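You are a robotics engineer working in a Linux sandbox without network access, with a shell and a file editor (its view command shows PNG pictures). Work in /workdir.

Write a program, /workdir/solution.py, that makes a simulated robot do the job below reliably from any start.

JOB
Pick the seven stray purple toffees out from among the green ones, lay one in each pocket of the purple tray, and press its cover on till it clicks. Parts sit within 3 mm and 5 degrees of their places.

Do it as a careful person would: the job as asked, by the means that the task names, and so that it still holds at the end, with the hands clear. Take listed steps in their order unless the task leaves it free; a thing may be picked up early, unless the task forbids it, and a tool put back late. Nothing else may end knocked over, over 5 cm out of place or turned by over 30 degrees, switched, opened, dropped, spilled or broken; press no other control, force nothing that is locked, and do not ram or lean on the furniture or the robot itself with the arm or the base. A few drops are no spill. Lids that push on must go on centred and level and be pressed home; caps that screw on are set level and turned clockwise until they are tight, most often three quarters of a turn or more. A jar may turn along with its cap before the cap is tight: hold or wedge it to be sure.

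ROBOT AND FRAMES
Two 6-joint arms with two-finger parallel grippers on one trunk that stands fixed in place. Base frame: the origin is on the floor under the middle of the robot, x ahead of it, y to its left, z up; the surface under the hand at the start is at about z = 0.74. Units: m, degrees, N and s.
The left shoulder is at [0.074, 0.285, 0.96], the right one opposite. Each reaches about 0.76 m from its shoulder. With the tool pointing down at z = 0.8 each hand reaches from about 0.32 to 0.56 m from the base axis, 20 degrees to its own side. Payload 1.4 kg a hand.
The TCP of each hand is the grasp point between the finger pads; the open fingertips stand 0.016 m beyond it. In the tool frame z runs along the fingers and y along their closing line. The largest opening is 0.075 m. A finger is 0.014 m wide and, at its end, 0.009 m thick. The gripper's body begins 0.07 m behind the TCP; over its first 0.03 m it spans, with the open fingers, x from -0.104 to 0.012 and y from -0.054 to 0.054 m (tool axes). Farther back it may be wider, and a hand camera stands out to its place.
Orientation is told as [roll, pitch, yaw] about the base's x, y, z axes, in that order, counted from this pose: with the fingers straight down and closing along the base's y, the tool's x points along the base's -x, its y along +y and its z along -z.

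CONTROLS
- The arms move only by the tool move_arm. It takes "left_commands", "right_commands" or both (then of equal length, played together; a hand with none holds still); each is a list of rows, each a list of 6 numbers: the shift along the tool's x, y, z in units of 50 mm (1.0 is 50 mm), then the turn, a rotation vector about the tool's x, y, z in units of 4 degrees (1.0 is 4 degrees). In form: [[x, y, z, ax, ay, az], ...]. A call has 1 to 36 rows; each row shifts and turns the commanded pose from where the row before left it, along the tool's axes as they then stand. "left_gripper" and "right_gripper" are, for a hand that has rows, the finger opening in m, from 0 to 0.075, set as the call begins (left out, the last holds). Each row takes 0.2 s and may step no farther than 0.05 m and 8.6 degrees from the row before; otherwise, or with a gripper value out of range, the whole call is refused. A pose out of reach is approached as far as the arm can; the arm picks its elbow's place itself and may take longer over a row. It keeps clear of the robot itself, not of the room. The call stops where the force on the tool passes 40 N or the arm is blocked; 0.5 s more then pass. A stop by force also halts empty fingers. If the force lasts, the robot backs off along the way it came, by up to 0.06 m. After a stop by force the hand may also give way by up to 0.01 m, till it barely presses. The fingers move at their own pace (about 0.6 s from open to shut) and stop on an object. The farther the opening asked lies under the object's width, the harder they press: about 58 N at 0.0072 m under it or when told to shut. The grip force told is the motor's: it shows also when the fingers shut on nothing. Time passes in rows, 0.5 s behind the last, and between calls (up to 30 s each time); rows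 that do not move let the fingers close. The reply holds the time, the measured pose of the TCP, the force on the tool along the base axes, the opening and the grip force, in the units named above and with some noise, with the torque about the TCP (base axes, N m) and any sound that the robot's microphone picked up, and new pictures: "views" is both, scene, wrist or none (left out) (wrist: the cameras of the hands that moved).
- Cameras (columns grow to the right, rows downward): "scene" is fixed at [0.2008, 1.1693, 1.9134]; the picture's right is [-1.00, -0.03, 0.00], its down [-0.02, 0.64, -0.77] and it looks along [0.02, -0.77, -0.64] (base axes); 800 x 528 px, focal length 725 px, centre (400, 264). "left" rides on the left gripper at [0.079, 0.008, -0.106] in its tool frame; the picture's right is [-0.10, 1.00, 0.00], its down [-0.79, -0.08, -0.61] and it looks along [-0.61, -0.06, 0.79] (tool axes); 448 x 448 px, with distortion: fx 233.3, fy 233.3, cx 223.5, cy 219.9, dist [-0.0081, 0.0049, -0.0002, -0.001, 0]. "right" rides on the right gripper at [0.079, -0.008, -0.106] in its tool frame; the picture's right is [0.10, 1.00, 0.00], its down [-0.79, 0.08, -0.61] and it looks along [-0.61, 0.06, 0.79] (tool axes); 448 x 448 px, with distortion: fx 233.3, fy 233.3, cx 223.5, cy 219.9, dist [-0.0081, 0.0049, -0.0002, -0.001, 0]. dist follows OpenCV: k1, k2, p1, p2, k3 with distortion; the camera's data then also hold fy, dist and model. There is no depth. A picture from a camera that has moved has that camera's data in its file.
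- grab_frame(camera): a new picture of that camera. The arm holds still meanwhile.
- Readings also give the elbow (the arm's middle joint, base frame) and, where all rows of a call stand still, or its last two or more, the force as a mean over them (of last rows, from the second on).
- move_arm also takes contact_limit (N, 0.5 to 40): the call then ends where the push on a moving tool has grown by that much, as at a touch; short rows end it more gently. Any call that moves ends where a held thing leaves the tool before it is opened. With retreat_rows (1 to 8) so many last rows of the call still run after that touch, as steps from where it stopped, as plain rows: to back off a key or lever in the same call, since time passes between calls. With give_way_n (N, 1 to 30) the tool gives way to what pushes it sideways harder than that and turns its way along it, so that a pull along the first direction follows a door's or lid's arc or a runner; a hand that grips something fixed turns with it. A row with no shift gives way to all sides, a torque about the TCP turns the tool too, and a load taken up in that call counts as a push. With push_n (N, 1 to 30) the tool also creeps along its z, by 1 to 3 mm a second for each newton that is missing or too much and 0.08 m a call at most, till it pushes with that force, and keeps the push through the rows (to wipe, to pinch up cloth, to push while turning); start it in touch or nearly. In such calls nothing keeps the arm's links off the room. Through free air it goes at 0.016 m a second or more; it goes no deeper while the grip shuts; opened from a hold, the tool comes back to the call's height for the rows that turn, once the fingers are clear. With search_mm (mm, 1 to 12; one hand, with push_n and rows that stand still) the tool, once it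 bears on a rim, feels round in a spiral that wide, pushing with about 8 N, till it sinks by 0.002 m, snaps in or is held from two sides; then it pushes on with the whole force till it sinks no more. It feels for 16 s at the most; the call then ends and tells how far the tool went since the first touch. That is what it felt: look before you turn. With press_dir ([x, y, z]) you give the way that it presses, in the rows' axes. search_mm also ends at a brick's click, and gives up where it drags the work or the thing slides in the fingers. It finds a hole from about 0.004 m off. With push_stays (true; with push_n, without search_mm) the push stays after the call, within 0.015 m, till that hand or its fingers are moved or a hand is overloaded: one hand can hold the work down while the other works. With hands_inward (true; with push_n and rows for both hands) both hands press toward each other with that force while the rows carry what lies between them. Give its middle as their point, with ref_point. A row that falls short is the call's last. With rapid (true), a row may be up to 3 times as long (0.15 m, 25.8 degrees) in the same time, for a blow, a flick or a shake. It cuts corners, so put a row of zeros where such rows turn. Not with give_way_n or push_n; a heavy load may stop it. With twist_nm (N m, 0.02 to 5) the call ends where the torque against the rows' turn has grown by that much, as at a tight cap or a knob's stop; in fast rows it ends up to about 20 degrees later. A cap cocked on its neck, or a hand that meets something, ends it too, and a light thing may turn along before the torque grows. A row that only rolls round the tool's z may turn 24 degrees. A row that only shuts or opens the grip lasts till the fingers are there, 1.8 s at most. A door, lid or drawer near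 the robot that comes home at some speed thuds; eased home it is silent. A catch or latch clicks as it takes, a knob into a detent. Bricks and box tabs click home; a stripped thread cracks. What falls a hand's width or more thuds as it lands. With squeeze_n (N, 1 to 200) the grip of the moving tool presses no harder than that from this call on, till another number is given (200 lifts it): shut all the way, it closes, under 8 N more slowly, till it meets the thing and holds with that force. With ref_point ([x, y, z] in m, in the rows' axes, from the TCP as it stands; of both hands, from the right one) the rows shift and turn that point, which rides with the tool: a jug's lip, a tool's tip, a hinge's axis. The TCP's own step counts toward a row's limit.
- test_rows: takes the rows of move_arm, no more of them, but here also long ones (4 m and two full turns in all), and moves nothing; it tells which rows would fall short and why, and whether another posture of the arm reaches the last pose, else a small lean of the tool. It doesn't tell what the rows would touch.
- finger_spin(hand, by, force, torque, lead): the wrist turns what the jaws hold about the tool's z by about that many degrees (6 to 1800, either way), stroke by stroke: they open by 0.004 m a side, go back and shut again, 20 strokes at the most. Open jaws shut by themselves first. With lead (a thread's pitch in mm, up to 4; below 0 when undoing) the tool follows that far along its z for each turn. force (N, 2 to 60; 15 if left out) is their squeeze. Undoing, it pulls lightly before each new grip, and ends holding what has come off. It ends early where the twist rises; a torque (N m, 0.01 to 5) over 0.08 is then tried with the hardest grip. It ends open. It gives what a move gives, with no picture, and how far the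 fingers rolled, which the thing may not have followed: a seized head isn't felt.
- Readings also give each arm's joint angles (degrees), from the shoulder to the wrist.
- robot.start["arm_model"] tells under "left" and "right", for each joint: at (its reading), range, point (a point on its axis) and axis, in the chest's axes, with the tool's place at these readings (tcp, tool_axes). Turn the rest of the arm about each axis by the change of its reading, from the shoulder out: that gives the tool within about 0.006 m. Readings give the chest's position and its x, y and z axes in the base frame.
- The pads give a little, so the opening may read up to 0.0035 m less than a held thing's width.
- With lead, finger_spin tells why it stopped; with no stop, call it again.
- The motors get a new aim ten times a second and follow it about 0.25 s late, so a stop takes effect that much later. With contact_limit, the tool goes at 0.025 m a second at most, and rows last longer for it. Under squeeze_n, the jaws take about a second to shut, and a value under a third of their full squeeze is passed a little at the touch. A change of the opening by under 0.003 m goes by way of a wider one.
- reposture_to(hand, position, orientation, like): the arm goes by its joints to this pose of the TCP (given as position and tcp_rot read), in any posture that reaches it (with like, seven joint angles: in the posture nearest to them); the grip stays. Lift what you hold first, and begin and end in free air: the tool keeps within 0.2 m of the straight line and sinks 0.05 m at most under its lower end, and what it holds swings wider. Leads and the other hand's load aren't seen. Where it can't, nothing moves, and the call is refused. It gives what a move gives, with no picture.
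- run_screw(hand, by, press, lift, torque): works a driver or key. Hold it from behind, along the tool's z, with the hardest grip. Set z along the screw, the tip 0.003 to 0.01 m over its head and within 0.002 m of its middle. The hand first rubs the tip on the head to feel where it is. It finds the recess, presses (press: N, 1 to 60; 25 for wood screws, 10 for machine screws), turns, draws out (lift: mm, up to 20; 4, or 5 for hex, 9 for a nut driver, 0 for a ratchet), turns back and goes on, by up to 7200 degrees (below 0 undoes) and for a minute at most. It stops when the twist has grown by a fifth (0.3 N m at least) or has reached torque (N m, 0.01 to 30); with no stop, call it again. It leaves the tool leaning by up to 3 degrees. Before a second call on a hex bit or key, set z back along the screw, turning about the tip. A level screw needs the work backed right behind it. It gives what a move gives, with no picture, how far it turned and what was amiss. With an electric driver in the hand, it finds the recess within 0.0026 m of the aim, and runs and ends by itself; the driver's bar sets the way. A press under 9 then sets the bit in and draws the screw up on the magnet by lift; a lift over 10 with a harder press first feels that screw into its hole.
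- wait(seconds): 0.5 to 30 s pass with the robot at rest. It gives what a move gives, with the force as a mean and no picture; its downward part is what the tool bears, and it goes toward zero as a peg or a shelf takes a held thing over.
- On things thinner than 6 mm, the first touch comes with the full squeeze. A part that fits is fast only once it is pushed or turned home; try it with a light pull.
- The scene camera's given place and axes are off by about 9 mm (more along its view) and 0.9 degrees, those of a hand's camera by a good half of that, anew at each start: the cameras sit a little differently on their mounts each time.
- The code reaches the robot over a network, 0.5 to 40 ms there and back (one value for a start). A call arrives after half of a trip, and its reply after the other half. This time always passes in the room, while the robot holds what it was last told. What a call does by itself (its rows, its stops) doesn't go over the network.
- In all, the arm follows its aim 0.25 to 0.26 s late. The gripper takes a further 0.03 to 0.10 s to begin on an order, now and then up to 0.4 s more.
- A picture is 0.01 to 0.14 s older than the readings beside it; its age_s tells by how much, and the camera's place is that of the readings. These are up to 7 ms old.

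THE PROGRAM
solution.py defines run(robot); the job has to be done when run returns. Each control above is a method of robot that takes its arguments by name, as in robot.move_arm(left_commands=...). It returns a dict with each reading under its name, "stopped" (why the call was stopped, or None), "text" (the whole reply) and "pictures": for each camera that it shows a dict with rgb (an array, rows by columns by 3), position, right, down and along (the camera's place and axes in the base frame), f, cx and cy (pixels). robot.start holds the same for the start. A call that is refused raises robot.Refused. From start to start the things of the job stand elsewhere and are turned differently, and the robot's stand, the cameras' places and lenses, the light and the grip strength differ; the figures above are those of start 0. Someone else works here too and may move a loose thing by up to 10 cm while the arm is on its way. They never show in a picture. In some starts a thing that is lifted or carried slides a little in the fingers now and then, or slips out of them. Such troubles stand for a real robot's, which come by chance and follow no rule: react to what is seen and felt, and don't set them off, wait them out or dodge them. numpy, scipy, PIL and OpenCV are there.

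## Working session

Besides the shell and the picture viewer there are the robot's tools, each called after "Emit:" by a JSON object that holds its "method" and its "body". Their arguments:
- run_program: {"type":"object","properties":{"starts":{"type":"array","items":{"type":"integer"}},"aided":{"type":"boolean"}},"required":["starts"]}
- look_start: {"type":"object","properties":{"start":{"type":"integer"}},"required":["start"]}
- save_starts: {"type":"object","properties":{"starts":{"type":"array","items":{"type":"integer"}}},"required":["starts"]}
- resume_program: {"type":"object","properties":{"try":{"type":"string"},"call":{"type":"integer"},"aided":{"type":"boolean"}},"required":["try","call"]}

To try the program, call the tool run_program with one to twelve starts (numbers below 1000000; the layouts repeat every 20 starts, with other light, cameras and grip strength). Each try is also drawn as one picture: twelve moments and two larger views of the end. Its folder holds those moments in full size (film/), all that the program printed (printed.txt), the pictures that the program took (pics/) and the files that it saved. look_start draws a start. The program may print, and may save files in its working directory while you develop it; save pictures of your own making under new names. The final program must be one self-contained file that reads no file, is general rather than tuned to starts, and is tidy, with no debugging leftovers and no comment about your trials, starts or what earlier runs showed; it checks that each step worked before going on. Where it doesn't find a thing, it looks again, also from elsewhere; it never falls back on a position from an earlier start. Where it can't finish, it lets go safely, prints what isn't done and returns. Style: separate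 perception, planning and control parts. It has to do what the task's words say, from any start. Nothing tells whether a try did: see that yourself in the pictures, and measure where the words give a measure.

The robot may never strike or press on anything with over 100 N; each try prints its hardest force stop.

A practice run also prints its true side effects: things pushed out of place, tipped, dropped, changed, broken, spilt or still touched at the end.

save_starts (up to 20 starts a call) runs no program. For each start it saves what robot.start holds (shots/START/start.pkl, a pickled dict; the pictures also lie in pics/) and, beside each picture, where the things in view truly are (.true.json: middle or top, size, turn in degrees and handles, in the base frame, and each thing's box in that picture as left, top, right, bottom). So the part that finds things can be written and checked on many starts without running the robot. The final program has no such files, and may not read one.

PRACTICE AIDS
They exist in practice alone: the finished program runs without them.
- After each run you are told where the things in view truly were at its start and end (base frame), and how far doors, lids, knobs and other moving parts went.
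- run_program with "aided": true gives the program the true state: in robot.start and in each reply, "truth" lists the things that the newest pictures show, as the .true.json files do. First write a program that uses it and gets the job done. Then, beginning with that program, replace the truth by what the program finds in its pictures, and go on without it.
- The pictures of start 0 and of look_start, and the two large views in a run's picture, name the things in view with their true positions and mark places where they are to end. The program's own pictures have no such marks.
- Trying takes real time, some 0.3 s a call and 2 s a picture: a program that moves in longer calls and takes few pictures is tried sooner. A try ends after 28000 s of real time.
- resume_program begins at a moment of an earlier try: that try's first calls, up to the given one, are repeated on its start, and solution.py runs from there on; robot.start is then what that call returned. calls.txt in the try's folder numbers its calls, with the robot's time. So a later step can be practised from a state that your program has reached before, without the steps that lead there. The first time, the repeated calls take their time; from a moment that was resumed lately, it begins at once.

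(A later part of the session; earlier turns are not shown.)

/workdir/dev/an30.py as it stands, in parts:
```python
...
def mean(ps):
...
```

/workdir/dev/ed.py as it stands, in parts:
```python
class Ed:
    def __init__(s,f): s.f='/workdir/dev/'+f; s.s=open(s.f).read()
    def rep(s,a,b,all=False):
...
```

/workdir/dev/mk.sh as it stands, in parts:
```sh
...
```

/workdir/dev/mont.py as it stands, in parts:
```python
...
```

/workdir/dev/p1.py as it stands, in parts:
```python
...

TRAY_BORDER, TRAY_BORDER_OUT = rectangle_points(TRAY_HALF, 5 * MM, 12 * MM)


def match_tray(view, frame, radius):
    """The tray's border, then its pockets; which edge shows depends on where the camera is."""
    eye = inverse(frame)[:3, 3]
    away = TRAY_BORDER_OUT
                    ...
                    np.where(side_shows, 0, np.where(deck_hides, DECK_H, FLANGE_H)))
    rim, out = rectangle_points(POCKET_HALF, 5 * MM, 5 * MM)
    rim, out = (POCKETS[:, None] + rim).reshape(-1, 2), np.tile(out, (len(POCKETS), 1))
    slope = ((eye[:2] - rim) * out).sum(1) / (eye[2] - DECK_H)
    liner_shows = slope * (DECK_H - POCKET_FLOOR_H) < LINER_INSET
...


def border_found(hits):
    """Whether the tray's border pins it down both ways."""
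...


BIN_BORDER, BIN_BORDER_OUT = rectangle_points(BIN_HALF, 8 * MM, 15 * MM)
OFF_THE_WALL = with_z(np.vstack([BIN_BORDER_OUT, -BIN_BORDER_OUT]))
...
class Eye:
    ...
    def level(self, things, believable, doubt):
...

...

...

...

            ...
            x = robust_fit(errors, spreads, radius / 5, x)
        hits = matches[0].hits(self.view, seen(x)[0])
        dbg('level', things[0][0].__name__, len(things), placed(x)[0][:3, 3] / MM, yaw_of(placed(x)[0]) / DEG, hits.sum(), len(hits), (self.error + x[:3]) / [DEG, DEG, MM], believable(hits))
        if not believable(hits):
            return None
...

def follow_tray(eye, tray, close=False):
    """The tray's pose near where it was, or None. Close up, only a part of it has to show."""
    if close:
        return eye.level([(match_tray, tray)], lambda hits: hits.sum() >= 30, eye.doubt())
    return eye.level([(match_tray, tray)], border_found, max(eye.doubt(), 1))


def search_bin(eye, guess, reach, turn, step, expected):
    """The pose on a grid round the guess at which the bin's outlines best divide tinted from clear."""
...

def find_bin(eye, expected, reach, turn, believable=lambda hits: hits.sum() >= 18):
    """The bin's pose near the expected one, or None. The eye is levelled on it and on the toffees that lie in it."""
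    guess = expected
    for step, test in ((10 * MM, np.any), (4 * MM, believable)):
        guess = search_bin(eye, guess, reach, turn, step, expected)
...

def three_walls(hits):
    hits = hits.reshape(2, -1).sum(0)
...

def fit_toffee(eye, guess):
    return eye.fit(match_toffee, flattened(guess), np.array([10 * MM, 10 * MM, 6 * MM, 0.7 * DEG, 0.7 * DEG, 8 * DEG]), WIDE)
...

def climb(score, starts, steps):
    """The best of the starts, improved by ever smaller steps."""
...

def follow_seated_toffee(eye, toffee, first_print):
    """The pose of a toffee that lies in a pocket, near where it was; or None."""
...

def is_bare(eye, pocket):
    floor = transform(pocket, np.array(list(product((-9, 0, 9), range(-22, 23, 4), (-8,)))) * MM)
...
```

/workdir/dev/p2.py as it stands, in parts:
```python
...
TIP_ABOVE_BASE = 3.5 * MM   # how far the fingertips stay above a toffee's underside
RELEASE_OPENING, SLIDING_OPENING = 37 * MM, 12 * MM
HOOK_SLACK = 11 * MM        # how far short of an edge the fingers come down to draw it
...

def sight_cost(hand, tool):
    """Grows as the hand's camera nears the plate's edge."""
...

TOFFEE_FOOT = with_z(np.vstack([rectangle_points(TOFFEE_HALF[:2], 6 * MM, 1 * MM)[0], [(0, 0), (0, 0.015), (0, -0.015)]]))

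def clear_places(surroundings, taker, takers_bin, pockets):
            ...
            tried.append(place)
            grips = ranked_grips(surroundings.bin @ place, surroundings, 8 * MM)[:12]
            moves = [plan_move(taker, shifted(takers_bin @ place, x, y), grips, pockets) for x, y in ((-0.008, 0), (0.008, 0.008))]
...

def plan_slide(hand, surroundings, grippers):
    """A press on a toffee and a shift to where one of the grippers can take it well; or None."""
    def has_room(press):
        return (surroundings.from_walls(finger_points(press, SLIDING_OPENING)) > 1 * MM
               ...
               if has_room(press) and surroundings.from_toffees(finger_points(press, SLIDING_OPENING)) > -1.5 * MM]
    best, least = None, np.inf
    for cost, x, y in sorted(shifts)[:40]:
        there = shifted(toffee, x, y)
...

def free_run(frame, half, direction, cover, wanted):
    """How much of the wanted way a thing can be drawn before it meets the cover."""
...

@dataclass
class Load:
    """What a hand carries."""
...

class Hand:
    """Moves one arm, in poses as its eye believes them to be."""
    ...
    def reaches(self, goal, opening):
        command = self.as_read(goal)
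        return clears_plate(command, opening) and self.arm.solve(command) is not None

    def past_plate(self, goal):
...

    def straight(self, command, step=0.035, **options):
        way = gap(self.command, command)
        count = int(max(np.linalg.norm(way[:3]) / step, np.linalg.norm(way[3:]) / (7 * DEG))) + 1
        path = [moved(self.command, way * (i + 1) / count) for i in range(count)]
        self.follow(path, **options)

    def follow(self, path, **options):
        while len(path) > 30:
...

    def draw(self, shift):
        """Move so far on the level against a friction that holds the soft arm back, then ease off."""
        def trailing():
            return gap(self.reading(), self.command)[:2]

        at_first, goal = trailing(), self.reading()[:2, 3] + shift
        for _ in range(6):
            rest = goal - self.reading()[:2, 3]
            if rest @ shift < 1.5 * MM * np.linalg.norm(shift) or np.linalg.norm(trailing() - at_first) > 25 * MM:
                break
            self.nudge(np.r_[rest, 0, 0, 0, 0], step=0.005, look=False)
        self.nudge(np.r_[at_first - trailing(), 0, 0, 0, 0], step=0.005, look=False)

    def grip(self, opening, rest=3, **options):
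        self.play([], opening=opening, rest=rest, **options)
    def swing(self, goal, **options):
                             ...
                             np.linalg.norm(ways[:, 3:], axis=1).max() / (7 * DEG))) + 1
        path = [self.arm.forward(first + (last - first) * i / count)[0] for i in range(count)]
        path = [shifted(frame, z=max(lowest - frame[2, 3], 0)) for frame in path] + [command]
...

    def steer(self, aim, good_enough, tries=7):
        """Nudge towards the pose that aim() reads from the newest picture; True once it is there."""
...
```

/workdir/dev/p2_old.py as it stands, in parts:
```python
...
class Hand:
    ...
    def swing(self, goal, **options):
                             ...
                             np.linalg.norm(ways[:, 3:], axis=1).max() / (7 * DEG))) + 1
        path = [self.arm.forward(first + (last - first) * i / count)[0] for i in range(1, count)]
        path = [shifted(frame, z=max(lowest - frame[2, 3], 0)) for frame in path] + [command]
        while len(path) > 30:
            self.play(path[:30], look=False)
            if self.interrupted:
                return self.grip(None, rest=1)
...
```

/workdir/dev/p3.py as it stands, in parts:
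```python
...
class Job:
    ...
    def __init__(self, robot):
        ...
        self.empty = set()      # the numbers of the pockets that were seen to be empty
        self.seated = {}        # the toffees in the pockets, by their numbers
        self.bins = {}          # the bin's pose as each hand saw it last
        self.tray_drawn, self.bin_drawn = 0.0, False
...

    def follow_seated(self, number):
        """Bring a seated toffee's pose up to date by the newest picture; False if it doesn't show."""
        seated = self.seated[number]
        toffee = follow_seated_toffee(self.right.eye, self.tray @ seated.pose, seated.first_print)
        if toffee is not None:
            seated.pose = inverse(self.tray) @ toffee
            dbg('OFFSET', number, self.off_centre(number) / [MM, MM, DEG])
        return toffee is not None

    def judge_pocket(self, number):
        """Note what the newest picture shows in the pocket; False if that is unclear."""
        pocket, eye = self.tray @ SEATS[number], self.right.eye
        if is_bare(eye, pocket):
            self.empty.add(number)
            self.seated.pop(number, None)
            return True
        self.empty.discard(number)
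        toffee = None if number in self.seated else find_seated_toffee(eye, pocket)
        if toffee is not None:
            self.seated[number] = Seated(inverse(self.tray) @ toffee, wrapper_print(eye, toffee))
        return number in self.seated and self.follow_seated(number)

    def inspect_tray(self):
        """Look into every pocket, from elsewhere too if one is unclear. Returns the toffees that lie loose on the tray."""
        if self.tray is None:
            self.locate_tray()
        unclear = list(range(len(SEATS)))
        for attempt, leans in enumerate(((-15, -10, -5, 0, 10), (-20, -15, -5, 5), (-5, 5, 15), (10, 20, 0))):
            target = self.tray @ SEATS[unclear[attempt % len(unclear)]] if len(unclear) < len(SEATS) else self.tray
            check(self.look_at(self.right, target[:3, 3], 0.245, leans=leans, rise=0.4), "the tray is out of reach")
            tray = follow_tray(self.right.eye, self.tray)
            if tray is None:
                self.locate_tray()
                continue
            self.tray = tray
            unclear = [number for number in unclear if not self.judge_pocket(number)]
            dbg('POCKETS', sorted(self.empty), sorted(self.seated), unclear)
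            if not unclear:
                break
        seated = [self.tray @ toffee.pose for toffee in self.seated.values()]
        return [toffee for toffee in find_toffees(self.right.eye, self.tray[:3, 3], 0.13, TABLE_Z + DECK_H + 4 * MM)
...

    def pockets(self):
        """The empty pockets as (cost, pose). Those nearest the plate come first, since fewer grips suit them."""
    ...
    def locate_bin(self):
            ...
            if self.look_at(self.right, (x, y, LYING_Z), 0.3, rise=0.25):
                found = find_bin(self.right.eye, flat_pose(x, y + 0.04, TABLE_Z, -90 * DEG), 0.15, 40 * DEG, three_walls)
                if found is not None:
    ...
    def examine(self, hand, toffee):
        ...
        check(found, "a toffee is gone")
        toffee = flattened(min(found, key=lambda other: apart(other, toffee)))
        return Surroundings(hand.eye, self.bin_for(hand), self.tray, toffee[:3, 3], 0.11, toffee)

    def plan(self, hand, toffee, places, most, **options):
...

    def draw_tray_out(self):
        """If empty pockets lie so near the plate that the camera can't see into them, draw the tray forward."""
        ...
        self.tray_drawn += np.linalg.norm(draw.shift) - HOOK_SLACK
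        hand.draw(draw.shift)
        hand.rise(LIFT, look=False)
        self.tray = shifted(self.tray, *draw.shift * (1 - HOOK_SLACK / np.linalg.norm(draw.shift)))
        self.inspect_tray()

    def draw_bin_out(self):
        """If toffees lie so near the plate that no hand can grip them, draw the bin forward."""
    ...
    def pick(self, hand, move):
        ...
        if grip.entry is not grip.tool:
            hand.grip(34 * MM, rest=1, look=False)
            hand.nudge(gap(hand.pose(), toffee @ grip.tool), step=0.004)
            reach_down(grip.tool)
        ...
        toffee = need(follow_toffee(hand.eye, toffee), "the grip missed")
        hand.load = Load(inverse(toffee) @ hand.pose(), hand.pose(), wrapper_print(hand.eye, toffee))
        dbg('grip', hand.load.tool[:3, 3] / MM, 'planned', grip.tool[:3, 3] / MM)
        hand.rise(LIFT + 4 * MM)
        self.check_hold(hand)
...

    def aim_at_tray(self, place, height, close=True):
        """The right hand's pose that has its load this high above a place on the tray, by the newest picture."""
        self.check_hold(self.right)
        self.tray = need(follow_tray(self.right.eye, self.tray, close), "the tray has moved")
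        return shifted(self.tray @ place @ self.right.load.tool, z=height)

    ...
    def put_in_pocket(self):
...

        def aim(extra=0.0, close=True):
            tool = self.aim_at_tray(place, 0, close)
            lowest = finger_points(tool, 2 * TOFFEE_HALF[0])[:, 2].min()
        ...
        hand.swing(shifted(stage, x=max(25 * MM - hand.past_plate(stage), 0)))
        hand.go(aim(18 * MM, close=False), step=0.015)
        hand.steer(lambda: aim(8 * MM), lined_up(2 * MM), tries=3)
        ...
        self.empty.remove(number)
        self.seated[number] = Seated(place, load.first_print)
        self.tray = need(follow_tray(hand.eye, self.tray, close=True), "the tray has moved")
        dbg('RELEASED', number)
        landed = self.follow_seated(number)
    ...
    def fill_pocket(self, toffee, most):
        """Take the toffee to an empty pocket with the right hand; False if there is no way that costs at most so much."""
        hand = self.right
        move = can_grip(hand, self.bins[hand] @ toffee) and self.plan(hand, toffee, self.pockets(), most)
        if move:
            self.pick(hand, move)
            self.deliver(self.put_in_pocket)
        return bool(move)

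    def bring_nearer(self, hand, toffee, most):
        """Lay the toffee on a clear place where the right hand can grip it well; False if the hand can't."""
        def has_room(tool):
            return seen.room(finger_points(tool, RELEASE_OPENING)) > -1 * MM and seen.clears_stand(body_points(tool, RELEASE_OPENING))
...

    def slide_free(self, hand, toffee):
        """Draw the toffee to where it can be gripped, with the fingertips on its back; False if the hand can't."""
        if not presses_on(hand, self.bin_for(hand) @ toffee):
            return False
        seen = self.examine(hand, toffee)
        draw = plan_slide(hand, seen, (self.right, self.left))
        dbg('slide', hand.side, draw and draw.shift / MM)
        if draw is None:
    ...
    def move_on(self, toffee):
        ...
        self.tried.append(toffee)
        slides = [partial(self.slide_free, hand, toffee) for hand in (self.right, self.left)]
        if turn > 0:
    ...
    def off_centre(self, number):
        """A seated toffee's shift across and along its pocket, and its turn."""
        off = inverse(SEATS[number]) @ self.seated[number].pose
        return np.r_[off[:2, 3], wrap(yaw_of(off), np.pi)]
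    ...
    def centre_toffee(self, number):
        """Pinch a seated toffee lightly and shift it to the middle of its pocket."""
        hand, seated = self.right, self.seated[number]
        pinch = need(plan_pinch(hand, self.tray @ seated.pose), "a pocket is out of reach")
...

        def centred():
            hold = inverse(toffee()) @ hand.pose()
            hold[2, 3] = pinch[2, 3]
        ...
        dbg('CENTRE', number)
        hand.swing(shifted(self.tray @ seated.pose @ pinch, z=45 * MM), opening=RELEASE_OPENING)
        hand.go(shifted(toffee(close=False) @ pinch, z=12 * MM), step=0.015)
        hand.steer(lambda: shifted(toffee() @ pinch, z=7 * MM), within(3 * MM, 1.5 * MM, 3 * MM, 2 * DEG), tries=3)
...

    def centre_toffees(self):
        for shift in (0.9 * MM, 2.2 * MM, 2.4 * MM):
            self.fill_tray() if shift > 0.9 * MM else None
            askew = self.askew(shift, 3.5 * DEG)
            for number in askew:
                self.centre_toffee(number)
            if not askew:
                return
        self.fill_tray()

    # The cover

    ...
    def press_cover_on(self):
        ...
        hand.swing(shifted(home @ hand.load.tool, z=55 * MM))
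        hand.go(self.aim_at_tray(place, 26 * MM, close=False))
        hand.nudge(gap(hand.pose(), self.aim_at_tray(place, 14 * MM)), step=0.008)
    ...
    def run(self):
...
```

```bash
cd /workdir; cat > tmp/edit1.py <<'EOF'
import sys; sys.path.insert(0,'/workdir/dev')
from ed import Ed
e=Ed('p1.py')
# tray model points
e.rep('''TRAY_BORDER, TRAY_BORDER_OUT = rectangle_points(TRAY_HALF, 5 * MM, 12 * MM)
''','''TRAY_BORDER, TRAY_BORDER_OUT = rectangle_points(TRAY_HALF, 5 * MM, 12 * MM)
POCKET_RIM, POCKET_RIM_OUT = rectangle_points(POCKET_HALF, 5 * MM, 5 * MM)
TRAY_RIMS, TRAY_RIMS_OUT = (POCKETS[:, None] + POCKET_RIM).reshape(-1, 2), np.tile(POCKET_RIM_OUT, (len(POCKETS), 1))
DECK = np.array([spot for spot in with_z(np.array(list(product(range(-90, 91, 5), range(-75, 76, 5)))) * MM, DECK_H)
                 if (np.abs(spot[:2] - POCKETS) - POCKET_HALF).max(1).min() > 2.5 * MM])
''')
e.rep('''    rim, out = rectangle_points(POCKET_HALF, 5 * MM, 5 * MM)
    rim, out = (POCKETS[:, None] + rim).reshape(-1, 2), np.tile(out, (len(POCKETS), 1))
''','''    rim, out = TRAY_RIMS, TRAY_RIMS_OUT
''')
e.between('def border_found(hits):','BIN_BORDER, BIN_BORDER_OUT =','''def whole_tray_shows(view, fit):
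    """Whether the tray's border pins it down both ways."""
    sides = [fit.hits[:len(TRAY_BORDER)][TRAY_BORDER_OUT @ out > 0.5].mean() for out in SIDES]
    return min(max(sides[:2]), max(sides[2:])) > 0.25 and fit.hits.sum() >= 50


def part_of_tray_shows(view, fit):
    """Whether some of the tray's edges pin it down both ways, and its deck is where they put it."""
    deck = view.project(transform(fit.pose, DECK))
    purple = sample(view.purple, deck)
    white = (sample(view.green, deck) > 0.6) & (purple < 0.08)
    each_way = fit.hits @ np.abs(np.vstack([TRAY_BORDER_OUT, TRAY_RIMS_OUT]))
    return each_way.sum() >= 30 and each_way.min() >= 6 and white.sum() < 0.2 * (purple > 0.2).sum()


''')
e.rep('''        hits = matches[0].hits(self.view, seen(x)[0])
''','''        fit = Fit(seen(x)[0], matches[0].hits(self.view, seen(x)[0]))
''')
e.rep("hits.sum(), len(hits), (self.error + x[:3]) / [DEG, DEG, MM], believable(hits))","fit.hits.sum(), len(fit.hits), (self.error + x[:3]) / [DEG, DEG, MM], believable(self.view, fit))")
e.rep("        if not believable(hits):","        if not believable(self.view, fit):")
e.between('def follow_tray(eye, tray, close=False):','def search_bin(','''def follow_tray(eye, tray, close=False):
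    """The tray's pose near where it was, or None. Close up, only a part of it has to show."""
    if close:
        return eye.level([(match_tray, tray)], part_of_tray_shows, eye.doubt())
    return eye.level([(match_tray, tray)], whole_tray_shows, max(eye.doubt(), 1))


''')
e.between('def find_bin(eye, expected','    """The bin\'s pose near the expected','''def some_wall_shows(view, fit):
    return fit.hits.sum() >= 18


def three_walls_show(view, fit):
    hits = fit.hits.reshape(2, -1).sum(0)
    return hits.sum() >= 36 and sum(hits[BIN_BORDER_OUT @ out > 0.5].sum() >= 6 for out in SIDES) >= 3


def find_bin(eye, expected, reach, turn, believable=some_wall_shows):
''')
e.rep("((10 * MM, np.any), (4 * MM, believable))","((10 * MM, lambda view, fit: fit.hits.any()), (4 * MM, believable))")
e.between('def three_walls(hits):','def fit_toffee(','')
# print
e.before('def climb(score','''class Wrapper:
    """The print that all the toffees bear, as the mean of clear views of it."""

    def __init__(self):
        self.sum = np.zeros(2 * TOFFEE_TOP.size)

    def learn(self, eye, toffee):
        if eye.hits(match_toffee, toffee, 1.2).mean() > 0.8:
            self.sum += max((wrapper_print(eye, way) for way in both_ways(toffee)), key=self.sum.dot)

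    def likeness(self, eye, toffee):
        return max(wrapper_print(eye, way) @ self.sum for way in both_ways(toffee)) / (np.linalg.norm(self.sum) + 1e-9)


''')
e.between('def follow_seated_toffee(','def is_bare(','''def follow_seated_toffee(eye, toffee, wrapper):
    """The pose of a toffee that lies in a pocket, near where it was, by its print or else by its crimps; or None."""
    def lying(x, y, turn):
        return toffee @ flat_pose(x * MM, y * MM, 0, turn * DEG)

    def likeness(offset):
        return wrapper.likeness(eye, lying(*offset))

    best = climb(likeness, product(np.arange(-6, 7, 1.5), np.arange(-12, 13, 1.5), (0,)), (1, 1, 3))
    dbg('seated', best, likeness(best))
    if likeness(best) > 0.62:
        return lying(*best)
    fit = eye.fit(match_toffee, toffee, np.array([2 * MM, 4 * MM, 0.1 * MM, 0.1 * DEG, 0.1 * DEG, 3 * DEG]), WIDE)
    return flattened(fit.pose) if fit.hits.mean() > 0.55 else None


''')
e.save()

e=Ed('p2.py')
e.between('def sight_cost(hand, tool):','TOFFEE_FOOT =','''def ranked_places(hand, tool, places):
    """The places (cost, pose), turned either way, best first. It costs more to have the camera near the plate or facing it."""
    def awkward(goal):
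        return 0.6 * max(8 * MM - hand.past_plate(goal), 0) / MM + abs(yaw_of(goal @ pose(FINGERS_DOWN))) / (90 * DEG)

    ways = [(cost + awkward(way @ tool), way) for cost, place in places for way in both_ways(place)]
    return sorted(ways, key=lambda pair: pair[0])


def plan_move(hand, toffee, grips, places, has_room=lambda tool: True):
    """The cheapest way to take the toffee to one of the places, which are given as (cost, pose); or None."""
    best, least = None, np.inf
    for grip in sorted(grips, key=lambda grip: grip.cost):
        ways = ranked_places(hand, grip.tool, places) if grip.cost < least else []
        if ways and grip.cost + ways[0][0] < least and can_take(hand, toffee, grip):
            for cost, way in ways:
                if grip.cost + cost < least and has_room(way @ grip.tool) and hand.can_work_at(way @ grip.tool, RELEASE_OPENING):
                    best, least = Move(grip.cost + cost, toffee, grip, way), grip.cost + cost
    return best


def best_place(hand, tool, places, opening):
    """The cheapest of the places that the hand can take its load to, or None."""
    for _, way in ranked_places(hand, tool, places):
        if hand.reaches(way @ tool, opening) and hand.past_plate(way @ tool) > -10 * MM:
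            return way
    return None


''')
e.rep("grips = ranked_grips(surroundings.bin @ place, surroundings, 8 * MM)[:12]","grips = ranked_grips(surroundings.bin @ place, surroundings, 8 * MM)")
e.rep('''def plan_slide(hand, surroundings, grippers):
    """A press on a toffee and a shift to where one of the grippers can take it well; or None."""
''','''def grip_cost(toffee, surroundings, grippers, most=np.inf):
    """The cost of the best grip that one of the grippers can take on the toffee, but no more than most."""
    for grip in ranked_grips(toffee, surroundings, 7 * MM):
        if grip.cost < most and any(can_take(gripper, shifted(toffee, x=-4 * MM), grip) for gripper in grippers):
            return grip.cost
    return most


def plan_slide(hand, surroundings, grippers, most):
    """A press on a toffee and a shift to where one of the grippers can take it, for less than most; or None."""
''')
e.between('    best, least = None, np.inf\n    for cost, x, y in sorted(shifts)','def free_run(','''    best = None
    for cost, x, y in sorted(shifts)[:40]:
        ends = (press for press in presses if has_room(shifted(press, x, y)) and hand.reaches(shifted(press, x, y), SLIDING_OPENING))
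        press = next(ends, None) if cost < most else None
        if press is not None:
            total = cost + grip_cost(shifted(toffee, x, y), surroundings, grippers, most)
            if total < most:
                best, most = Draw(press, np.array([x, y])), total
    return best


''')
e.between('@dataclass\nclass Seated:','class Hand:','''def steps_to(start, end, step):
    """Evenly spaced poses on the straight way from start, which is left out, to end."""
    way = gap(start, end)
    count = int(max(np.linalg.norm(way[:3]) / step, np.linalg.norm(way[3:]) / (8 * DEG))) + 1
    return [moved(start, way * (i + 1) / count) for i in range(count)]


''')
e.rep('''        return clears_plate(command, opening) and self.arm.solve(command) is not None
''','''        return clears_plate(command, opening) and not self.off_the_base(command).any() and self.arm.solve(command) is not None

    def off_the_base(self, command):
        """The level shift that keeps the camera clear of the arm's own base."""
        out = (command @ self.eye.mount)[:2, 3] - self.arm.points[0, :2]
        return out * max(CAMERA_TO_BASE / np.linalg.norm(out) - 1, 0)
''')
e.between('    def straight(self, command','    def follow(self','''    def straight(self, command, step=0.035, **options):
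        self.follow(steps_to(self.command, command, step), **options)

''')
e.between('    def draw(self, shift):','    def grip(self','''    def draw(self, shift):
        """Move so far on the level against a friction that holds the soft arm back, then ease off."""
        at_ease, goal = gap(self.reading(), self.command), shifted(self.reading(), *shift)
        for _ in range(7):
            rest, strain = gap(self.reading(), goal), gap(moved(self.reading(), at_ease), self.command)
            dbg('draw', rest / ([MM] * 3 + [DEG] * 3), strain[:3] / MM)
            if rest[:2] @ shift < 1.5 * MM * np.linalg.norm(shift) or np.linalg.norm(strain[:3]) > 50 * MM:
                break
            self.nudge(rest, step=0.005, look=False)
        self.straight(moved(self.reading(), at_ease), step=0.005, look=False)

''')
e.between('        path = [self.arm.forward(first + (last - first) * i / count)[0] for i in range(count)]','    def steer(','''        path = [self.arm.forward(first + (last - first) * i / count)[0] for i in range(1, count)]
        path = [shifted(frame, *1.3 * self.off_the_base(frame), max(lowest - frame[2, 3], 0)) for frame in path] + [command]
        self.follow([frame for start, end in zip([self.command] + path, path) for frame in steps_to(start, end, 0.045)], **options)

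''')
e.rep('''RELEASE_OPENING, SLIDING''','''CAMERA_TO_BASE = 99 * MM    # how near a hand's camera may come to the axis of its arm's base
RELEASE_OPENING, SLIDING''')
e.save()
EOF
python3 tmp/edit1.py && grep -n "HOOK_SLACK" dev/p2.py dev/p3.py; grep -n "draw" runs/020_start*/trace.txt | grep -v "steer\|locate\|inspect" | head -70 | cut -c1-220
```

```text
dev/p2.py:9:HOOK_SLACK = 11 * MM        # how far short of an edge the fingers come down to draw it
dev/p2.py:254:    tool = pocket @ grip_on(90 * DEG, 0, 3 * MM - TOFFEE_HALF[2], POCKET_HALF[1] - FINGER_HALF_WIDTH - HOOK_SLACK)
dev/p2.py:255:    return Draw(tool, forward * (way + HOOK_SLACK)) if way > 4 * MM and hand.can_work_at(tool, 0) else None
dev/p2.py:263:        spot = bin_pose @ pose(pos=(x, BIN_HALF[1] - BIN_WALL - FINGER_STEPS[1][2] * MM - HOOK_SLACK, 0))
dev/p2.py:265:        if way > 4 * MM and hand.can_work_at(tool, 0, 40 * MM) and hand.reaches(shifted(tool, *forward * (way + 2 * HOOK_SLACK)), 0):
dev/p2.py:266:            return Draw(tool, forward * (way + HOOK_SLACK))
dev/p3.py:260:        self.tray_drawn += np.linalg.norm(draw.shift) - HOOK_SLACK
dev/p3.py:263:        self.tray = shifted(self.tray, *draw.shift * (1 - HOOK_SLACK / np.linalg.norm(draw.shift)))
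dev/p3.py:285:                self.bins = {hand: shifted(seen, *draw.shift * (1 - HOOK_SLACK / np.linalg.norm(draw.shift)))
runs/020_start0/trace.txt:15:   # tray draw [31.55  7.65]
runs/020_start0/trace.txt:16:15 21.5 persist>draw_tray_out>swing r [0.3118, -0.2796, 0.8165] [3.4, 2.5, 13.2] F[0.7, -0.3, 0.0] w0.0018 g0.1  
runs/020_start0/trace.txt:17:16 22.2 persist>draw_tray_out>swing r [0.3118, -0.2796, 0.8165] [3.4, 2.5, 13.2] F[2.2, -0.4, -0.6] w0.0018 g0.1  
runs/020_start0/trace.txt:19:18 24.3 persist>draw_tray_out>go r [0.3148, -0.2793, 0.782] [2.7, 1.6, 14.0] F[-0.5, 0.1, 1.0] w0.0018 g0.1  
runs/020_start0/trace.txt:26:22 29.1 persist>draw_tray_out>draw>nudge r [0.3265, -0.278, 0.7645] [2.9, 5.8, 14.6] F[-2.9, -1.5, 0.1] w0.0018 g0.5  
runs/020_start0/trace.txt:27:24 31.2 persist>draw_tray_out>draw>nudge r [0.3346, -0.2756, 0.766] [3.0, 7.9, 14.7] F[-4.1, -1.8, 0.4] w0.0018 g0.0  
runs/020_start0/trace.txt:28:26 33.7 persist>draw_tray_out>draw>nudge r [0.3325, -0.2767, 0.7622] [2.2, 2.7, 14.5] F[1.8, 1.2, 0.2] w0.0018 g0.0  
runs/020_start0/trace.txt:29:28 35.8 persist>draw_tray_out>rise r [0.3326, -0.2775, 0.8241] [2.1, 2.4, 14.4] F[-1.6, 0.1, -2.3] w0.0018 g0.1  
runs/020_start0/trace.txt:48:40 57.3 persist>draw_bin_out>look_into_bin>look_at>work_with>swing r [0.3226, -0.3807, 0.9552] [3.3, 1.4, 0.1] F[4.9, -0.4, 1.4] w0.0035 g0.1  
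runs/020_start0/trace.txt:49:42 60.4 persist>draw_bin_out>look_into_bin>look_at>work_with>swing l [0.3195, 0.1513, 0.9515] [0.2, -9.8, -30.2] F[-0.9, 0.8, 0.8] w0.0752 g0.1  
runs/020_start0/trace.txt:50:45 63.5 persist>draw_bin_out>look_into_bin>look_at>work_with>calibrate>swing l [0.4377, 0.2002, 0.9399] [0.0, -19.9, -0.5] F[-1.8, 0.1, -0.4] w0.0752 g0.0  
runs/020_start0/trace.txt:52:47 65.3 persist>draw_bin_out>look_into_bin>look_at>work_with>calibrate>swing l [0.4401, 0.2508, 0.9383] [0.4, -24.6, -10.1] F[1.7, -0.9, -0.6] w0.0752 g0.0  
runs/020_start0/trace.txt:54:49 67.5 persist>draw_bin_out>look_into_bin>look_at>work_with>calibrate>swing l [0.4396, 0.1508, 0.9411] [-0.4, -20.4, -20.1] F[-1.3, 0.7, -0.3] w0.0752 g0.0  
runs/020_start0/trace.txt:56:51 70.3 persist>draw_bin_out>look_into_bin>look_at>swing l [0.3072, 0.0188, 0.9049] [0.1, -0.3, -47.9] F[-1.1, 0.1, 0.1] w0.0039 g0.1  
runs/020_start0/trace.txt:63:   # bin draw left [47.33  8.02]
runs/020_start0/trace.txt:64:52 73.7 persist>draw_bin_out>swing l [0.4063, 0.077, 0.8364] [0.4, 0.9, -80.5] F[-0.1, 0.7, 2.1] w0.0015 g0.2  
runs/020_start0/trace.txt:65:54 76.0 persist>draw_bin_out>go l [0.4084, 0.0767, 0.7989] [0.6, 0.6, -80.3] F[0.3, -0.6, 1.7] w0.0015 g0.0  
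runs/020_start0/trace.txt:66:56 77.9 persist>draw_bin_out>nudge l [0.4075, 0.0776, 0.7861] [0.6, 0.5, -80.3] F[-0.5, 0.3, 0.5] w0.0015 g0.1  
runs/020_start0/trace.txt:67:58 81.2 persist>draw_bin_out>draw>nudge l [0.4446, 0.0871, 0.7833] [-1.3, 1.6, -80.3] F[-3.5, 0.2, -0.2] w0.0012 g0.0  
runs/020_start0/trace.txt:68:60 83.0 persist>draw_bin_out>draw>nudge l [0.455, 0.0871, 0.7834] [-1.4, 1.7, -80.4] F[-2.5, 1.6, -0.9] w0.0012 g0.1  
runs/020_start0/trace.txt:69:62 84.9 persist>draw_bin_out>draw>nudge l [0.4542, 0.0868, 0.7809] [-0.1, 0.5, -80.3] F[3.5, -1.4, 0.1] w0.0015 g0.0  
runs/020_start0/trace.txt:70:64 86.8 persist>draw_bin_out>rise l [0.4533, 0.0878, 0.8256] [-0.3, 0.7, -80.3] F[4.3, -2.7, -0.4] w0.0015 g0.1  
runs/020_start13/trace.txt:14:   # tray draw [46.82 10.56]
runs/020_start13/trace.txt:15:15 22.6 persist>draw_tray_out>swing r [0.2931, -0.2795, 0.8175] [1.3, 2.3, 12.5] F[1.1, 0.7, 0.0] w0.0037 g0.0  
runs/020_start13/trace.txt:16:16 23.4 persist>draw_tray_out>swing r [0.2931, -0.2795, 0.8175] [1.3, 2.3, 12.5] F[2.1, 0.1, 0.1] w0.0037 g0.1  
runs/020_start13/trace.txt:18:18 25.4 persist>draw_tray_out>go r [0.2933, -0.2788, 0.782] [1.1, 1.2, 12.5] F[-0.5, -0.9, 0.7] w0.0037 g0.1  
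runs/020_start13/trace.txt:24:21 30.2 persist>draw_tray_out>draw>nudge r [0.3119, -0.2728, 0.7657] [1.7, 7.3, 13.5] F[-4.8, -2.6, 1.4] w0.0037 g0.0  
runs/020_start13/trace.txt:25:23 32.7 persist>draw_tray_out>draw>nudge r [0.3099, -0.2739, 0.763] [1.1, 2.6, 13.3] F[2.8, 0.0, -2.7] w0.0037 g0.1  
runs/020_start13/trace.txt:26:25 34.8 persist>draw_tray_out>rise r [0.3114, -0.2731, 0.8239] [1.0, 1.9, 13.4] F[-1.2, 0.0, -2.1] w0.0037 g0.1  
runs/020_start13/trace.txt:48:41 62.0 persist>draw_bin_out>look_into_bin>look_at>swing r [0.3081, 0.0396, 0.9012] [3.8, 1.3, 53.8] F[-1.2, -0.2, 0.2] w0.0037 g0.0  
runs/020_start13/trace.txt:55:   # bin draw right [47.87  3.57]
runs/020_start13/trace.txt:56:42 66.0 persist>draw_bin_out>swing r [0.3937, 0.0441, 0.8387] [2.8, -20.0, 93.3] F[5.0, 4.3, 0.4] w0.0037 g0.0  
runs/020_start13/trace.txt:57:44 68.3 persist>draw_bin_out>go r [0.3949, 0.0438, 0.8021] [2.4, -20.2, 93.5] F[0.5, 0.6, 1.7] w0.0037 g0.0  
runs/020_start13/trace.txt:58:46 70.2 persist>draw_bin_out>nudge r [0.3938, 0.0433, 0.7901] [2.7, -20.2, 93.4] F[0.5, -0.3, 0.8] w0.0037 g0.1  
runs/020_start13/trace.txt:59:48 73.5 persist>draw_bin_out>draw>nudge r [0.427, 0.0459, 0.7871] [5.6, -19.8, 92.5] F[-6.5, -4.0, 0.4] w0.0025 g0.1  
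runs/020_start13/trace.txt:60:50 75.5 persist>draw_bin_out>draw>nudge r [0.4432, 0.0475, 0.787] [5.4, -20.0, 92.5] F[-4.5, -1.2, -0.3] w0.0029 g0.1  
runs/020_start13/trace.txt:61:52 77.3 persist>draw_bin_out>draw>nudge r [0.441, 0.0488, 0.7854] [3.7, -20.9, 93.2] F[4.3, 2.7, 0.1] w0.003 g0.0  
runs/020_start13/trace.txt:62:54 79.2 persist>draw_bin_out>rise r [0.4411, 0.0468, 0.8277] [3.9, -20.6, 93.0] F[0.2, 0.3, -1.0] w0.003 g0.1  
runs/020_start13/trace.txt:627:359 488.1 persist>move_on><genexpr>>slide_free>draw>nudge r [0.3329, 0.1704, 0.781] [1.6, -20.6, 82.9] F[-2.2, -2.7, 0.7] w0.0117 g0.0  
runs/020_start13/trace.txt:628:361 489.6 persist>move_on><genexpr>>slide_free>draw>nudge r [0.3327, 0.1712, 0.781] [1.6, -20.6, 83.0] F[-1.7, -3.1, 1.3] w0.0117 g0.0  
runs/020_start13/trace.txt:676:391 545.9 persist>move_on><genexpr>>slide_free>draw>nudge r [0.3804, 0.1346, 0.7806] [0.2, -20.6, 12.9] F[5.3, 7.5, 3.2] w0.012 g0.0  
runs/020_start13/trace.txt:677:394 548.5 persist>move_on><genexpr>>slide_free>draw>nudge r [0.3655, 0.133, 0.7776] [-0.2, -20.2, 13.3] F[0.5, 0.4, 1.7] w0.0119 g0.0  
runs/020_start13/trace.txt:678:397 551.0 persist>move_on><genexpr>>slide_free>draw>nudge r [0.367, 0.1337, 0.7759] [-0.4, -19.6, 13.2] F[-2.8, -3.5, 0.5] w0.012 g0.1  
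runs/020_start13/trace.txt:738:434 618.8 persist>move_on><genexpr>>slide_free>draw>nudge l [0.3807, 0.138, 0.778] [-2.6, 10.9, 11.0] F[-4.3, 2.0, 3.6] w0.0121 g0.5  
runs/020_start13/trace.txt:739:436 620.3 persist>move_on><genexpr>>slide_free>draw>nudge l [0.3789, 0.1354, 0.7784] [-2.6, 10.7, 11.0] F[2.5, 1.2, 4.1] w0.0121 g0.3  
runs/020_start13/trace.txt:740:438 622.0 persist>move_on><genexpr>>slide_free>draw>nudge l [0.3794, 0.1361, 0.7785] [-2.6, 11.0, 11.1] F[-0.9, 1.1, 4.3] w0.0121 g0.0  
runs/020_start13/trace.txt:790:474 684.2 persist>move_on><genexpr>>slide_free>draw>nudge r [0.3159, 0.1747, 0.7812] [0.1, -20.6, 83.5] F[-0.9, -2.8, 2.3] w0.0115 g0.0  
runs/020_start13/trace.txt:791:476 685.9 persist>move_on><genexpr>>slide_free>draw>nudge r [0.3106, 0.1745, 0.7816] [0.0, -21.1, 83.5] F[3.1, 3.4, 1.5] w0.0114 g0.0  
runs/020_start13/trace.txt:792:478 687.6 persist>move_on><genexpr>>slide_free>draw>nudge r [0.3128, 0.174, 0.781] [0.6, -19.9, 83.2] F[-3.2, -6.1, 1.2] w0.0115 g0.0  
runs/020_start13/trace.txt:808:492 705.5 persist>move_on><genexpr>>slide_free>draw>nudge r [0.3734, 0.1405, 0.7801] [0.1, -20.0, 12.8] F[-2.3, -5.0, 1.7] w0.0125 g0.0  
runs/020_start13/trace.txt:809:494 707.0 persist>move_on><genexpr>>slide_free>draw>nudge r [0.3727, 0.141, 0.7804] [0.2, -20.7, 12.6] F[3.5, 2.2, 1.9] w0.0125 g0.1  
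runs/020_start13/trace.txt:810:496 708.5 persist>move_on><genexpr>>slide_free>draw>nudge r [0.3705, 0.141, 0.7802] [0.5, -21.0, 12.5] F[2.3, 1.5, 2.2] w0.0125 g0.0  
runs/020_start13/trace.txt:811:498 710.2 persist>move_on><genexpr>>slide_free>draw>nudge r [0.3721, 0.1418, 0.7799] [-0.2, -20.2, 12.7] F[-2.6, -4.4, 1.2] w0.0124 g0.0  
runs/020_start13/trace.txt:838:518 740.2 persist>move_on><genexpr>>slide_free>draw>nudge l [0.3123, 0.1791, 0.7772] [-2.7, 12.2, -9.1] F[-2.8, 2.8, 4.5] w0.0125 g0.1  
runs/020_start13/trace.txt:839:520 741.9 persist>move_on><genexpr>>slide_free>draw>nudge l [0.3147, 0.1755, 0.777] [-2.4, 13.0, -9.2] F[-3.3, 2.2, 5.3] w0.0124 g0.1  
runs/020_start13/trace.txt:840:522 743.4 persist>move_on><genexpr>>slide_free>draw>nudge l [0.3179, 0.1739, 0.7774] [-2.3, 13.4, -9.3] F[-2.0, 2.4, 3.1] w0.0125 g0.1  
runs/020_start13/trace.txt:841:524 745.3 persist>move_on><genexpr>>slide_free>draw>nudge l [0.3176, 0.1747, 0.7771] [-2.8, 11.2, -9.3] F[2.6, -0.3, 6.3] w0.0125 g0.1  
runs/020_start13/trace.txt:890:559 808.9 persist>move_on><genexpr>>slide_free>draw>nudge r [0.3294, 0.1761, 0.7798] [-0.5, 8.8, 172.8] F[-4.2, -7.4, 0.8] w0.0122 g0.3  
runs/020_start13/trace.txt:891:561 810.3 persist>move_on><genexpr>>slide_free>draw>nudge r [0.3307, 0.176, 0.7808] [-1.0, 9.0, 172.9] F[2.4, 9.2, 2.4] w0.0121 g0.0  
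runs/020_start13/trace.txt:892:564 812.8 persist>move_on><genexpr>>slide_free>draw>nudge r [0.3296, 0.1779, 0.7805] [-0.5, 9.1, 173.2] F[2.1, 7.4, 0.4] w0.0122 g0.1  
runs/020_start13/trace.txt:939:594 866.6 persist>move_on><genexpr>>slide_free>draw>nudge r [0.3768, 0.1367, 0.7801] [1.3, -20.4, 11.9] F[1.6, 3.7, 2.2] w0.0123 g0.0  
runs/020_start13/trace.txt:940:596 868.3 persist>move_on><genexpr>>slide_free>draw>nudge r [0.3805, 0.13, 0.7799] [1.5, -20.6, 11.7] F[1.7, 3.5, 1.8] w0.0123 g0.1  
runs/020_start13/trace.txt:941:598 870.2 persist>move_on><genexpr>>slide_free>draw>nudge r [0.3792, 0.132, 0.7798] [0.4, -19.7, 12.2] F[-2.1, -4.3, 2.0] w0.0125 g0.1  
runs/020_start17/trace.txt:23:   # tray draw [40.75 -4.5 ]
runs/020_start17/trace.txt:24:22 30.3 persist>draw_tray_out>swing r [0.2765, -0.2585, 0.8171] [1.2, 2.9, -6.1] F[0.9, 0.3, 0.0] w0.0024 g0.1  
runs/020_start17/trace.txt:26:24 32.3 persist>draw_tray_out>go r [0.2841, -0.2559, 0.7827] [1.3, 2.4, -6.2] F[0.9, 0.5, 0.4] w0.0024 g0.1  
runs/020_start17/trace.txt:32:27 36.8 persist>draw_tray_out>draw>nudge r [0.3013, -0.2571, 0.7665] [0.1, 7.1, -6.5] F[-3.9, 1.0, -0.5] w0.0024 g0.0  
runs/020_start17/trace.txt:33:29 39.0 persist>draw_tray_out>draw>nudge r [0.3159, -0.2583, 0.768] [-0.2, 8.9, -6.5] F[-4.9, 1.0, 2.1] w0.0024 g0.0  
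runs/020_start17/trace.txt:34:31 41.7 persist>draw_tray_out>draw>nudge r [0.3133, -0.2576, 0.7643] [1.1, 3.4, -6.2] F[2.7, -0.3, 0.8] w0.0024 g0.1  
runs/020_start17/trace.txt:35:33 43.7 persist>draw_tray_out>rise r [0.3144, -0.2583, 0.826] [1.2, 2.9, -6.2] F[-3.8, 0.2, -0.5] w0.0024 g0.0  
```

```bash
cd /workdir; cat > tmp/edit2.py <<'EOF'
import sys; sys.path.insert(0,'/workdir/dev')
from ed import Ed
e=Ed('p2.py')
e.rep('''HOOK_SLACK = 11 * MM        # how far short of an edge the fingers come down to draw it
''','''HOOK_SLACK = 11 * MM        # how far short of an edge the fingers come down to draw it
HOOK_GIVE = 4 * MM          # how far they bend back as they draw
''')
e.rep("return Draw(tool, forward * (way + HOOK_SLACK)) if way","return Draw(tool, forward * way) if way")
e.rep("            return Draw(tool, forward * (way + HOOK_SLACK))","            return Draw(tool, forward * way)")
e.rep('''    def draw(self, shift):
        """Move so far on the level against a friction that holds the soft arm back, then ease off."""
        at_ease, goal = gap(self.reading(), self.command), shifted(self.reading(), *shift)
''','''    def draw(self, shift, extra=0.0):
        """Move so far on the level against a friction that holds the soft arm back, then ease off."""
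        at_ease = gap(self.reading(), self.command)
        goal = shifted(self.reading(), *shift * (1 + extra / np.linalg.norm(shift)))
''')
e.save()

e=Ed('p3.py')
e.rep("        self.seated = {}        # the toffees in the pockets, by their numbers\n","        self.seated = {}        # the poses of the toffees in the pockets, in the tray's frame, by their numbers\n        self.wrapper = Wrapper()\n")
e.between('    def follow_seated(self, number):','    def pockets(self):','''    def follow_seated(self, number):
        """Bring a seated toffee's pose up to date by the newest picture; False if it doesn't show."""
        toffee = follow_seated_toffee(self.right.eye, self.tray @ self.seated.get(number, SEATS[number]), self.wrapper)
        if toffee is not None:
            self.seated[number] = inverse(self.tray) @ toffee
            dbg('OFFSET', number, self.off_centre(number) / [MM, MM, DEG])
        return toffee is not None

    def judge_pocket(self, number):
        """Note what the newest picture shows in the pocket; False if that is unclear."""
        if is_bare(self.right.eye, self.tray @ SEATS[number]):
            self.empty.add(number)
            self.seated.pop(number, None)
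            return True
        self.empty.discard(number)
        return self.follow_seated(number)

    def is_seated(self, toffee):
        return any(apart(self.right.eye.seen_at_height(toffee, other[2, 3]), other) < 12 * MM
                   and abs(wrap(yaw_of(toffee) - yaw_of(other), np.pi)) < 20 * DEG
                   for other in (self.tray @ seated for seated in self.seated.values()))

    def inspect_tray(self):
        """Look into every pocket, from elsewhere too if one is unclear. Returns the toffees that lie loose on the tray."""
        if self.tray is None:
            self.locate_tray()
        unclear = list(range(len(SEATS)))
        for attempt, leans in enumerate(((-15, -10, -5, 0, 10), (-20, -15, -5, 5), (-5, 5, 15), (10, 20, 0))):
            target = self.tray @ SEATS[unclear[attempt % len(unclear)]] if len(unclear) < len(SEATS) else self.tray
            check(self.look_at(self.right, target[:3, 3], 0.245, leans=leans, rise=0.4), "the tray is out of reach")
            tray = follow_tray(self.right.eye, self.tray)
            if tray is None:
                self.locate_tray()
                continue
            self.tray = tray
            unclear = [number for number in unclear if not self.judge_pocket(number)]
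            dbg('POCKETS', sorted(self.empty), sorted(self.seated), unclear)
            if not unclear:
                break
        self.seated = {number: toffee for number, toffee in self.seated.items() if number not in unclear}
        return [toffee for toffee in find_toffees(self.right.eye, self.tray[:3, 3], 0.13, TABLE_Z + DECK_H + 4 * MM)
                if not self.is_seated(toffee)]

''')
e.rep("40 * DEG, three_walls)","40 * DEG, three_walls_show)")
e.rep('''        toffee = flattened(min(found, key=lambda other: apart(other, toffee)))
''','''        toffee = flattened(min(found, key=lambda other: apart(other, toffee)))
        self.wrapper.learn(hand.eye, toffee)
''')
e.between('    def draw_tray_out(self):','    def draw_bin_out(self):','''    def draw_tray(self, draw):
        hand, hook = self.right, inverse(self.tray) @ draw.tool

        def aim(height):
            self.follow_tray()
            return shifted(self.tray @ hook, z=height)

        hand.swing(shifted(draw.tool, z=50 * MM), opening=2 * MM)
        hand.go(aim(15 * MM), step=0.015)
        check(hand.steer(lambda: aim(0), within(4 * MM, 4 * MM, 1.5 * MM, 3 * DEG)), "the fingers don't get into a pocket")
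        hand.draw(draw.shift, HOOK_SLACK + HOOK_GIVE)
        hand.rise(LIFT, look=False)
        self.tray = shifted(self.tray, *draw.shift)

    def draw_tray_out(self):
        """While empty pockets lie so near the plate that the camera can't see into them, draw the tray forward."""
        for _ in range(3):
            before, pockets = self.tray, [pocket for _, pocket in self.pockets()]
            room = pockets[0][0, 3] - PLATE_X if pockets else np.inf
            wanted = max(min(70 * MM - room, LONGEST_DRAW - self.tray_drawn), 46 * MM - room)
            draw = room < 57 * MM and wanted > 6 * MM and plan_tray_draw(self.right, before, pockets, self.locate_cover(), wanted)
            dbg('tray draw', room / MM, draw and draw.shift / MM)
            if not draw:
                return
            self.draw_tray(draw)
            self.inspect_tray()
            self.tray_drawn += apart(before, self.tray)

''')
e.rep('''                hand.draw(draw.shift)
                hand.rise(50 * MM, look=False)
                self.bins = {hand: shifted(seen, *draw.shift * (1 - HOOK_SLACK / np.linalg.norm(draw.shift)))
                             for hand, seen in self.bins.items()}
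''','''                hand.draw(draw.shift, HOOK_SLACK + HOOK_GIVE)
                hand.rise(50 * MM, look=False)
                self.bins = {hand: shifted(seen, *draw.shift) for hand, seen in self.bins.items()}
''')
e.before('    def follow_seated(self, number):','''    def follow_tray(self):
        """Bring the tray's pose up to date by the newest picture, which may be a close one."""
        self.tray = need(follow_tray(self.right.eye, self.tray, close=True), "the tray has moved")

''')
e.rep('''            hand.grip(34 * MM, rest=1, look=False)
''','''            halfway = moved(grip.entry, gap(grip.entry, grip.tool) / 2)
            hand.steer(lambda: aim(halfway, 0), lined_up, tries=2)
            hand.grip(34.5 * MM, rest=1, look=False)
''')
e.rep('''        hand.load = Load(inverse(toffee) @ hand.pose(), hand.pose(), wrapper_print(hand.eye, toffee))
''','''        hand.load = Load(inverse(toffee) @ hand.pose(), hand.pose(), wrapper_print(hand.eye, toffee))
        self.wrapper.learn(hand.eye, toffee)
''')
e.rep("def aim_at_tray(self, place, height, close=True):","def aim_at_tray(self, place, height):")
e.rep('''        self.tray = need(follow_tray(self.right.eye, self.tray, close), "the tray has moved")
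        return shifted(self.tray @ place''','''        self.follow_tray()
        return shifted(self.tray @ place''')
e.rep('''        def aim(extra=0.0, close=True):
            tool = self.aim_at_tray(place, 0, close)''','''        def aim(extra=0.0):
            tool = self.aim_at_tray(place, 0)''')
e.rep("aim(18 * MM, close=False)","aim(18 * MM)")
e.rep('''        self.seated[number] = Seated(place, load.first_print)
        self.tray = need(follow_tray(hand.eye, self.tray, close=True), "the tray has moved")
''','''        self.follow_tray()
''')
e.rep('''    def slide_free(self, hand, toffee):
        """Draw the toffee to where it can be gripped, with the fingertips on its back; False if the hand can't."""
        if not presses_on(hand, self.bin_for(hand) @ toffee):
            return False
        seen = self.examine(hand, toffee)
        draw = plan_slide(hand, seen, (self.right, self.left))
''','''    def slide_free(self, hand, toffee, anyhow):
        """Draw the toffee to where it is better to grip, with the fingertips on its back; False if the hand can't."""
        if not presses_on(hand, self.bin_for(hand) @ toffee):
            return False
        seen, hands = self.examine(hand, toffee), (self.right, self.left)
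        draw = plan_slide(hand, seen, hands, np.inf if anyhow else grip_cost(seen.toffee, seen, hands))
''')
e.rep("partial(self.slide_free, hand, toffee)","partial(self.slide_free, hand, toffee, turn % 3 == 0)")
e.rep("off = inverse(SEATS[number]) @ self.seated[number].pose","off = inverse(SEATS[number]) @ self.seated[number]")
e.between('        hand, seated = self.right, self.seated[number]','        def centred():','''        hand = self.right
        pinch = need(plan_pinch(hand, self.tray @ self.seated[number]), "a pocket is out of reach")
        seat = max(both_ways(SEATS[number]), key=lambda way: way[:3, 0] @ self.seated[number][:3, 0])

        def toffee():
            self.follow_tray()
            check(self.follow_seated(number), "a toffee is gone")
            return self.tray @ self.seated[number]

''')
e.rep("self.tray @ seated.pose @ pinch","self.tray @ self.seated[number] @ pinch")
e.rep("toffee(close=False)","toffee()")
e.between('    def centre_toffees(self):','    # The cover','''    def centre_toffees(self):
        for shift in (2 * MM, 2.2 * MM, 2.4 * MM):
            for number in self.askew(shift, 3.5 * DEG):
                self.centre_toffee(number)
            else:
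                pass
    
''')
e.between('    def centre_toffees(self):','    # The cover','''    def centre_toffees(self):
        for shift in (2 * MM, 2.2 * MM, 2.4 * MM):
            askew = self.askew(shift, 3.5 * DEG)
            if not askew:
                return
            for number in askew:
                self.centre_toffee(number)
            self.fill_tray()

''')
e.rep("self.aim_at_tray(place, 26 * MM, close=False)","self.aim_at_tray(place, 26 * MM)")
e.rep("self.persist(self.fill_tray, 8)","self.persist(self.fill_tray, 14)")
e.save()
EOF
python3 tmp/edit2.py && dev/mk.sh && cat > dev/an31.py <<'EOF'
import sys; sys.path.insert(0,'/workdir/dev')
from off import *
sol.dbg=print
for run in sys.argv[1:]:
    L=load(run);T=trace_of(run);h=mount_of(L,'right');i=len(L)-1
    hand_at(L,i,'right',h);h.eye.error=error_at(L,T,i,'right')
    n=[nums(l) for j in sorted(T) for l in T[j] if l.startswith('level match_tray')][-1]
    t=flat_pose(n[1]*MM,n[2]*MM,.74,n[4]*DEG); h.eye.levelled_at=shifted(h.eye.reading,.1)
    t2=follow_tray(h.eye,t); c=follow_cover(h.eye,shifted(t,z=COVER_HOME_H))
    print(run,i,t2 is not None and c is not None and gap(np.eye(4),inverse(t2)@c)/([MM]*3+[DEG]*3))
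EOF
python3 dev/an31.py 020_start0 020_start7 018_start3 018_start0; ls runs | tail -20
```

```text
level match_tray 1 [ 273.41 -293.01  740.  ] -76.0971503682519 90 370 [-3.55 -2.64  6.36] True
cover [ 273.15 -291.84  751.6 ] [-0.15 -0.25] -75.77507205892083 0.5796460176991151
020_start0 540 [-1.2   0.03 11.6   0.21 -0.2   0.32]
level match_tray 1 [ 337.65 -534.12  740.  ] -66.73621136466538 87 370 [ 2.07 -0.15 -3.26] True
cover [ 340.75 -534.79  739.91] [ 0.59 -3.46] -66.06346037858782 0.5309734513274337
020_start7 556 [ 1.84  2.58 -0.09  3.41 -0.84  0.7 ]
level match_tray 1 [ 243.38 -346.92  740.  ] -91.73820377428322 82 370 [-3.37 -5.93 -2.29] True
cover [ 243.45 -346.8   747.2 ] [-0.93 -0.69] -91.14456459147591 0.5486725663716814
018_start3 1389 [-0.13  0.07  7.2   0.71 -0.91  0.6 ]
level match_tray 1 [ 257.96 -287.76  740.  ] -75.90656836990523 81 370 [-1.2  -1.09  5.35] True
cover [ 261.44 -287.82  750.78] [1.95 1.33] -76.30379970191163 0.6327433628318584
018_start0 615 [ 0.9   3.35 10.78 -0.82  2.21 -0.38]
012_start5
013_start3
014_start3
015_start0
015_start3
015_start6
015_start7
016_start7
017_start3
018_start0
018_start3
018_start6
018_start7
019_start3
020_start0
020_start13
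020_start17
020_start3
020_start7
020_start8
```

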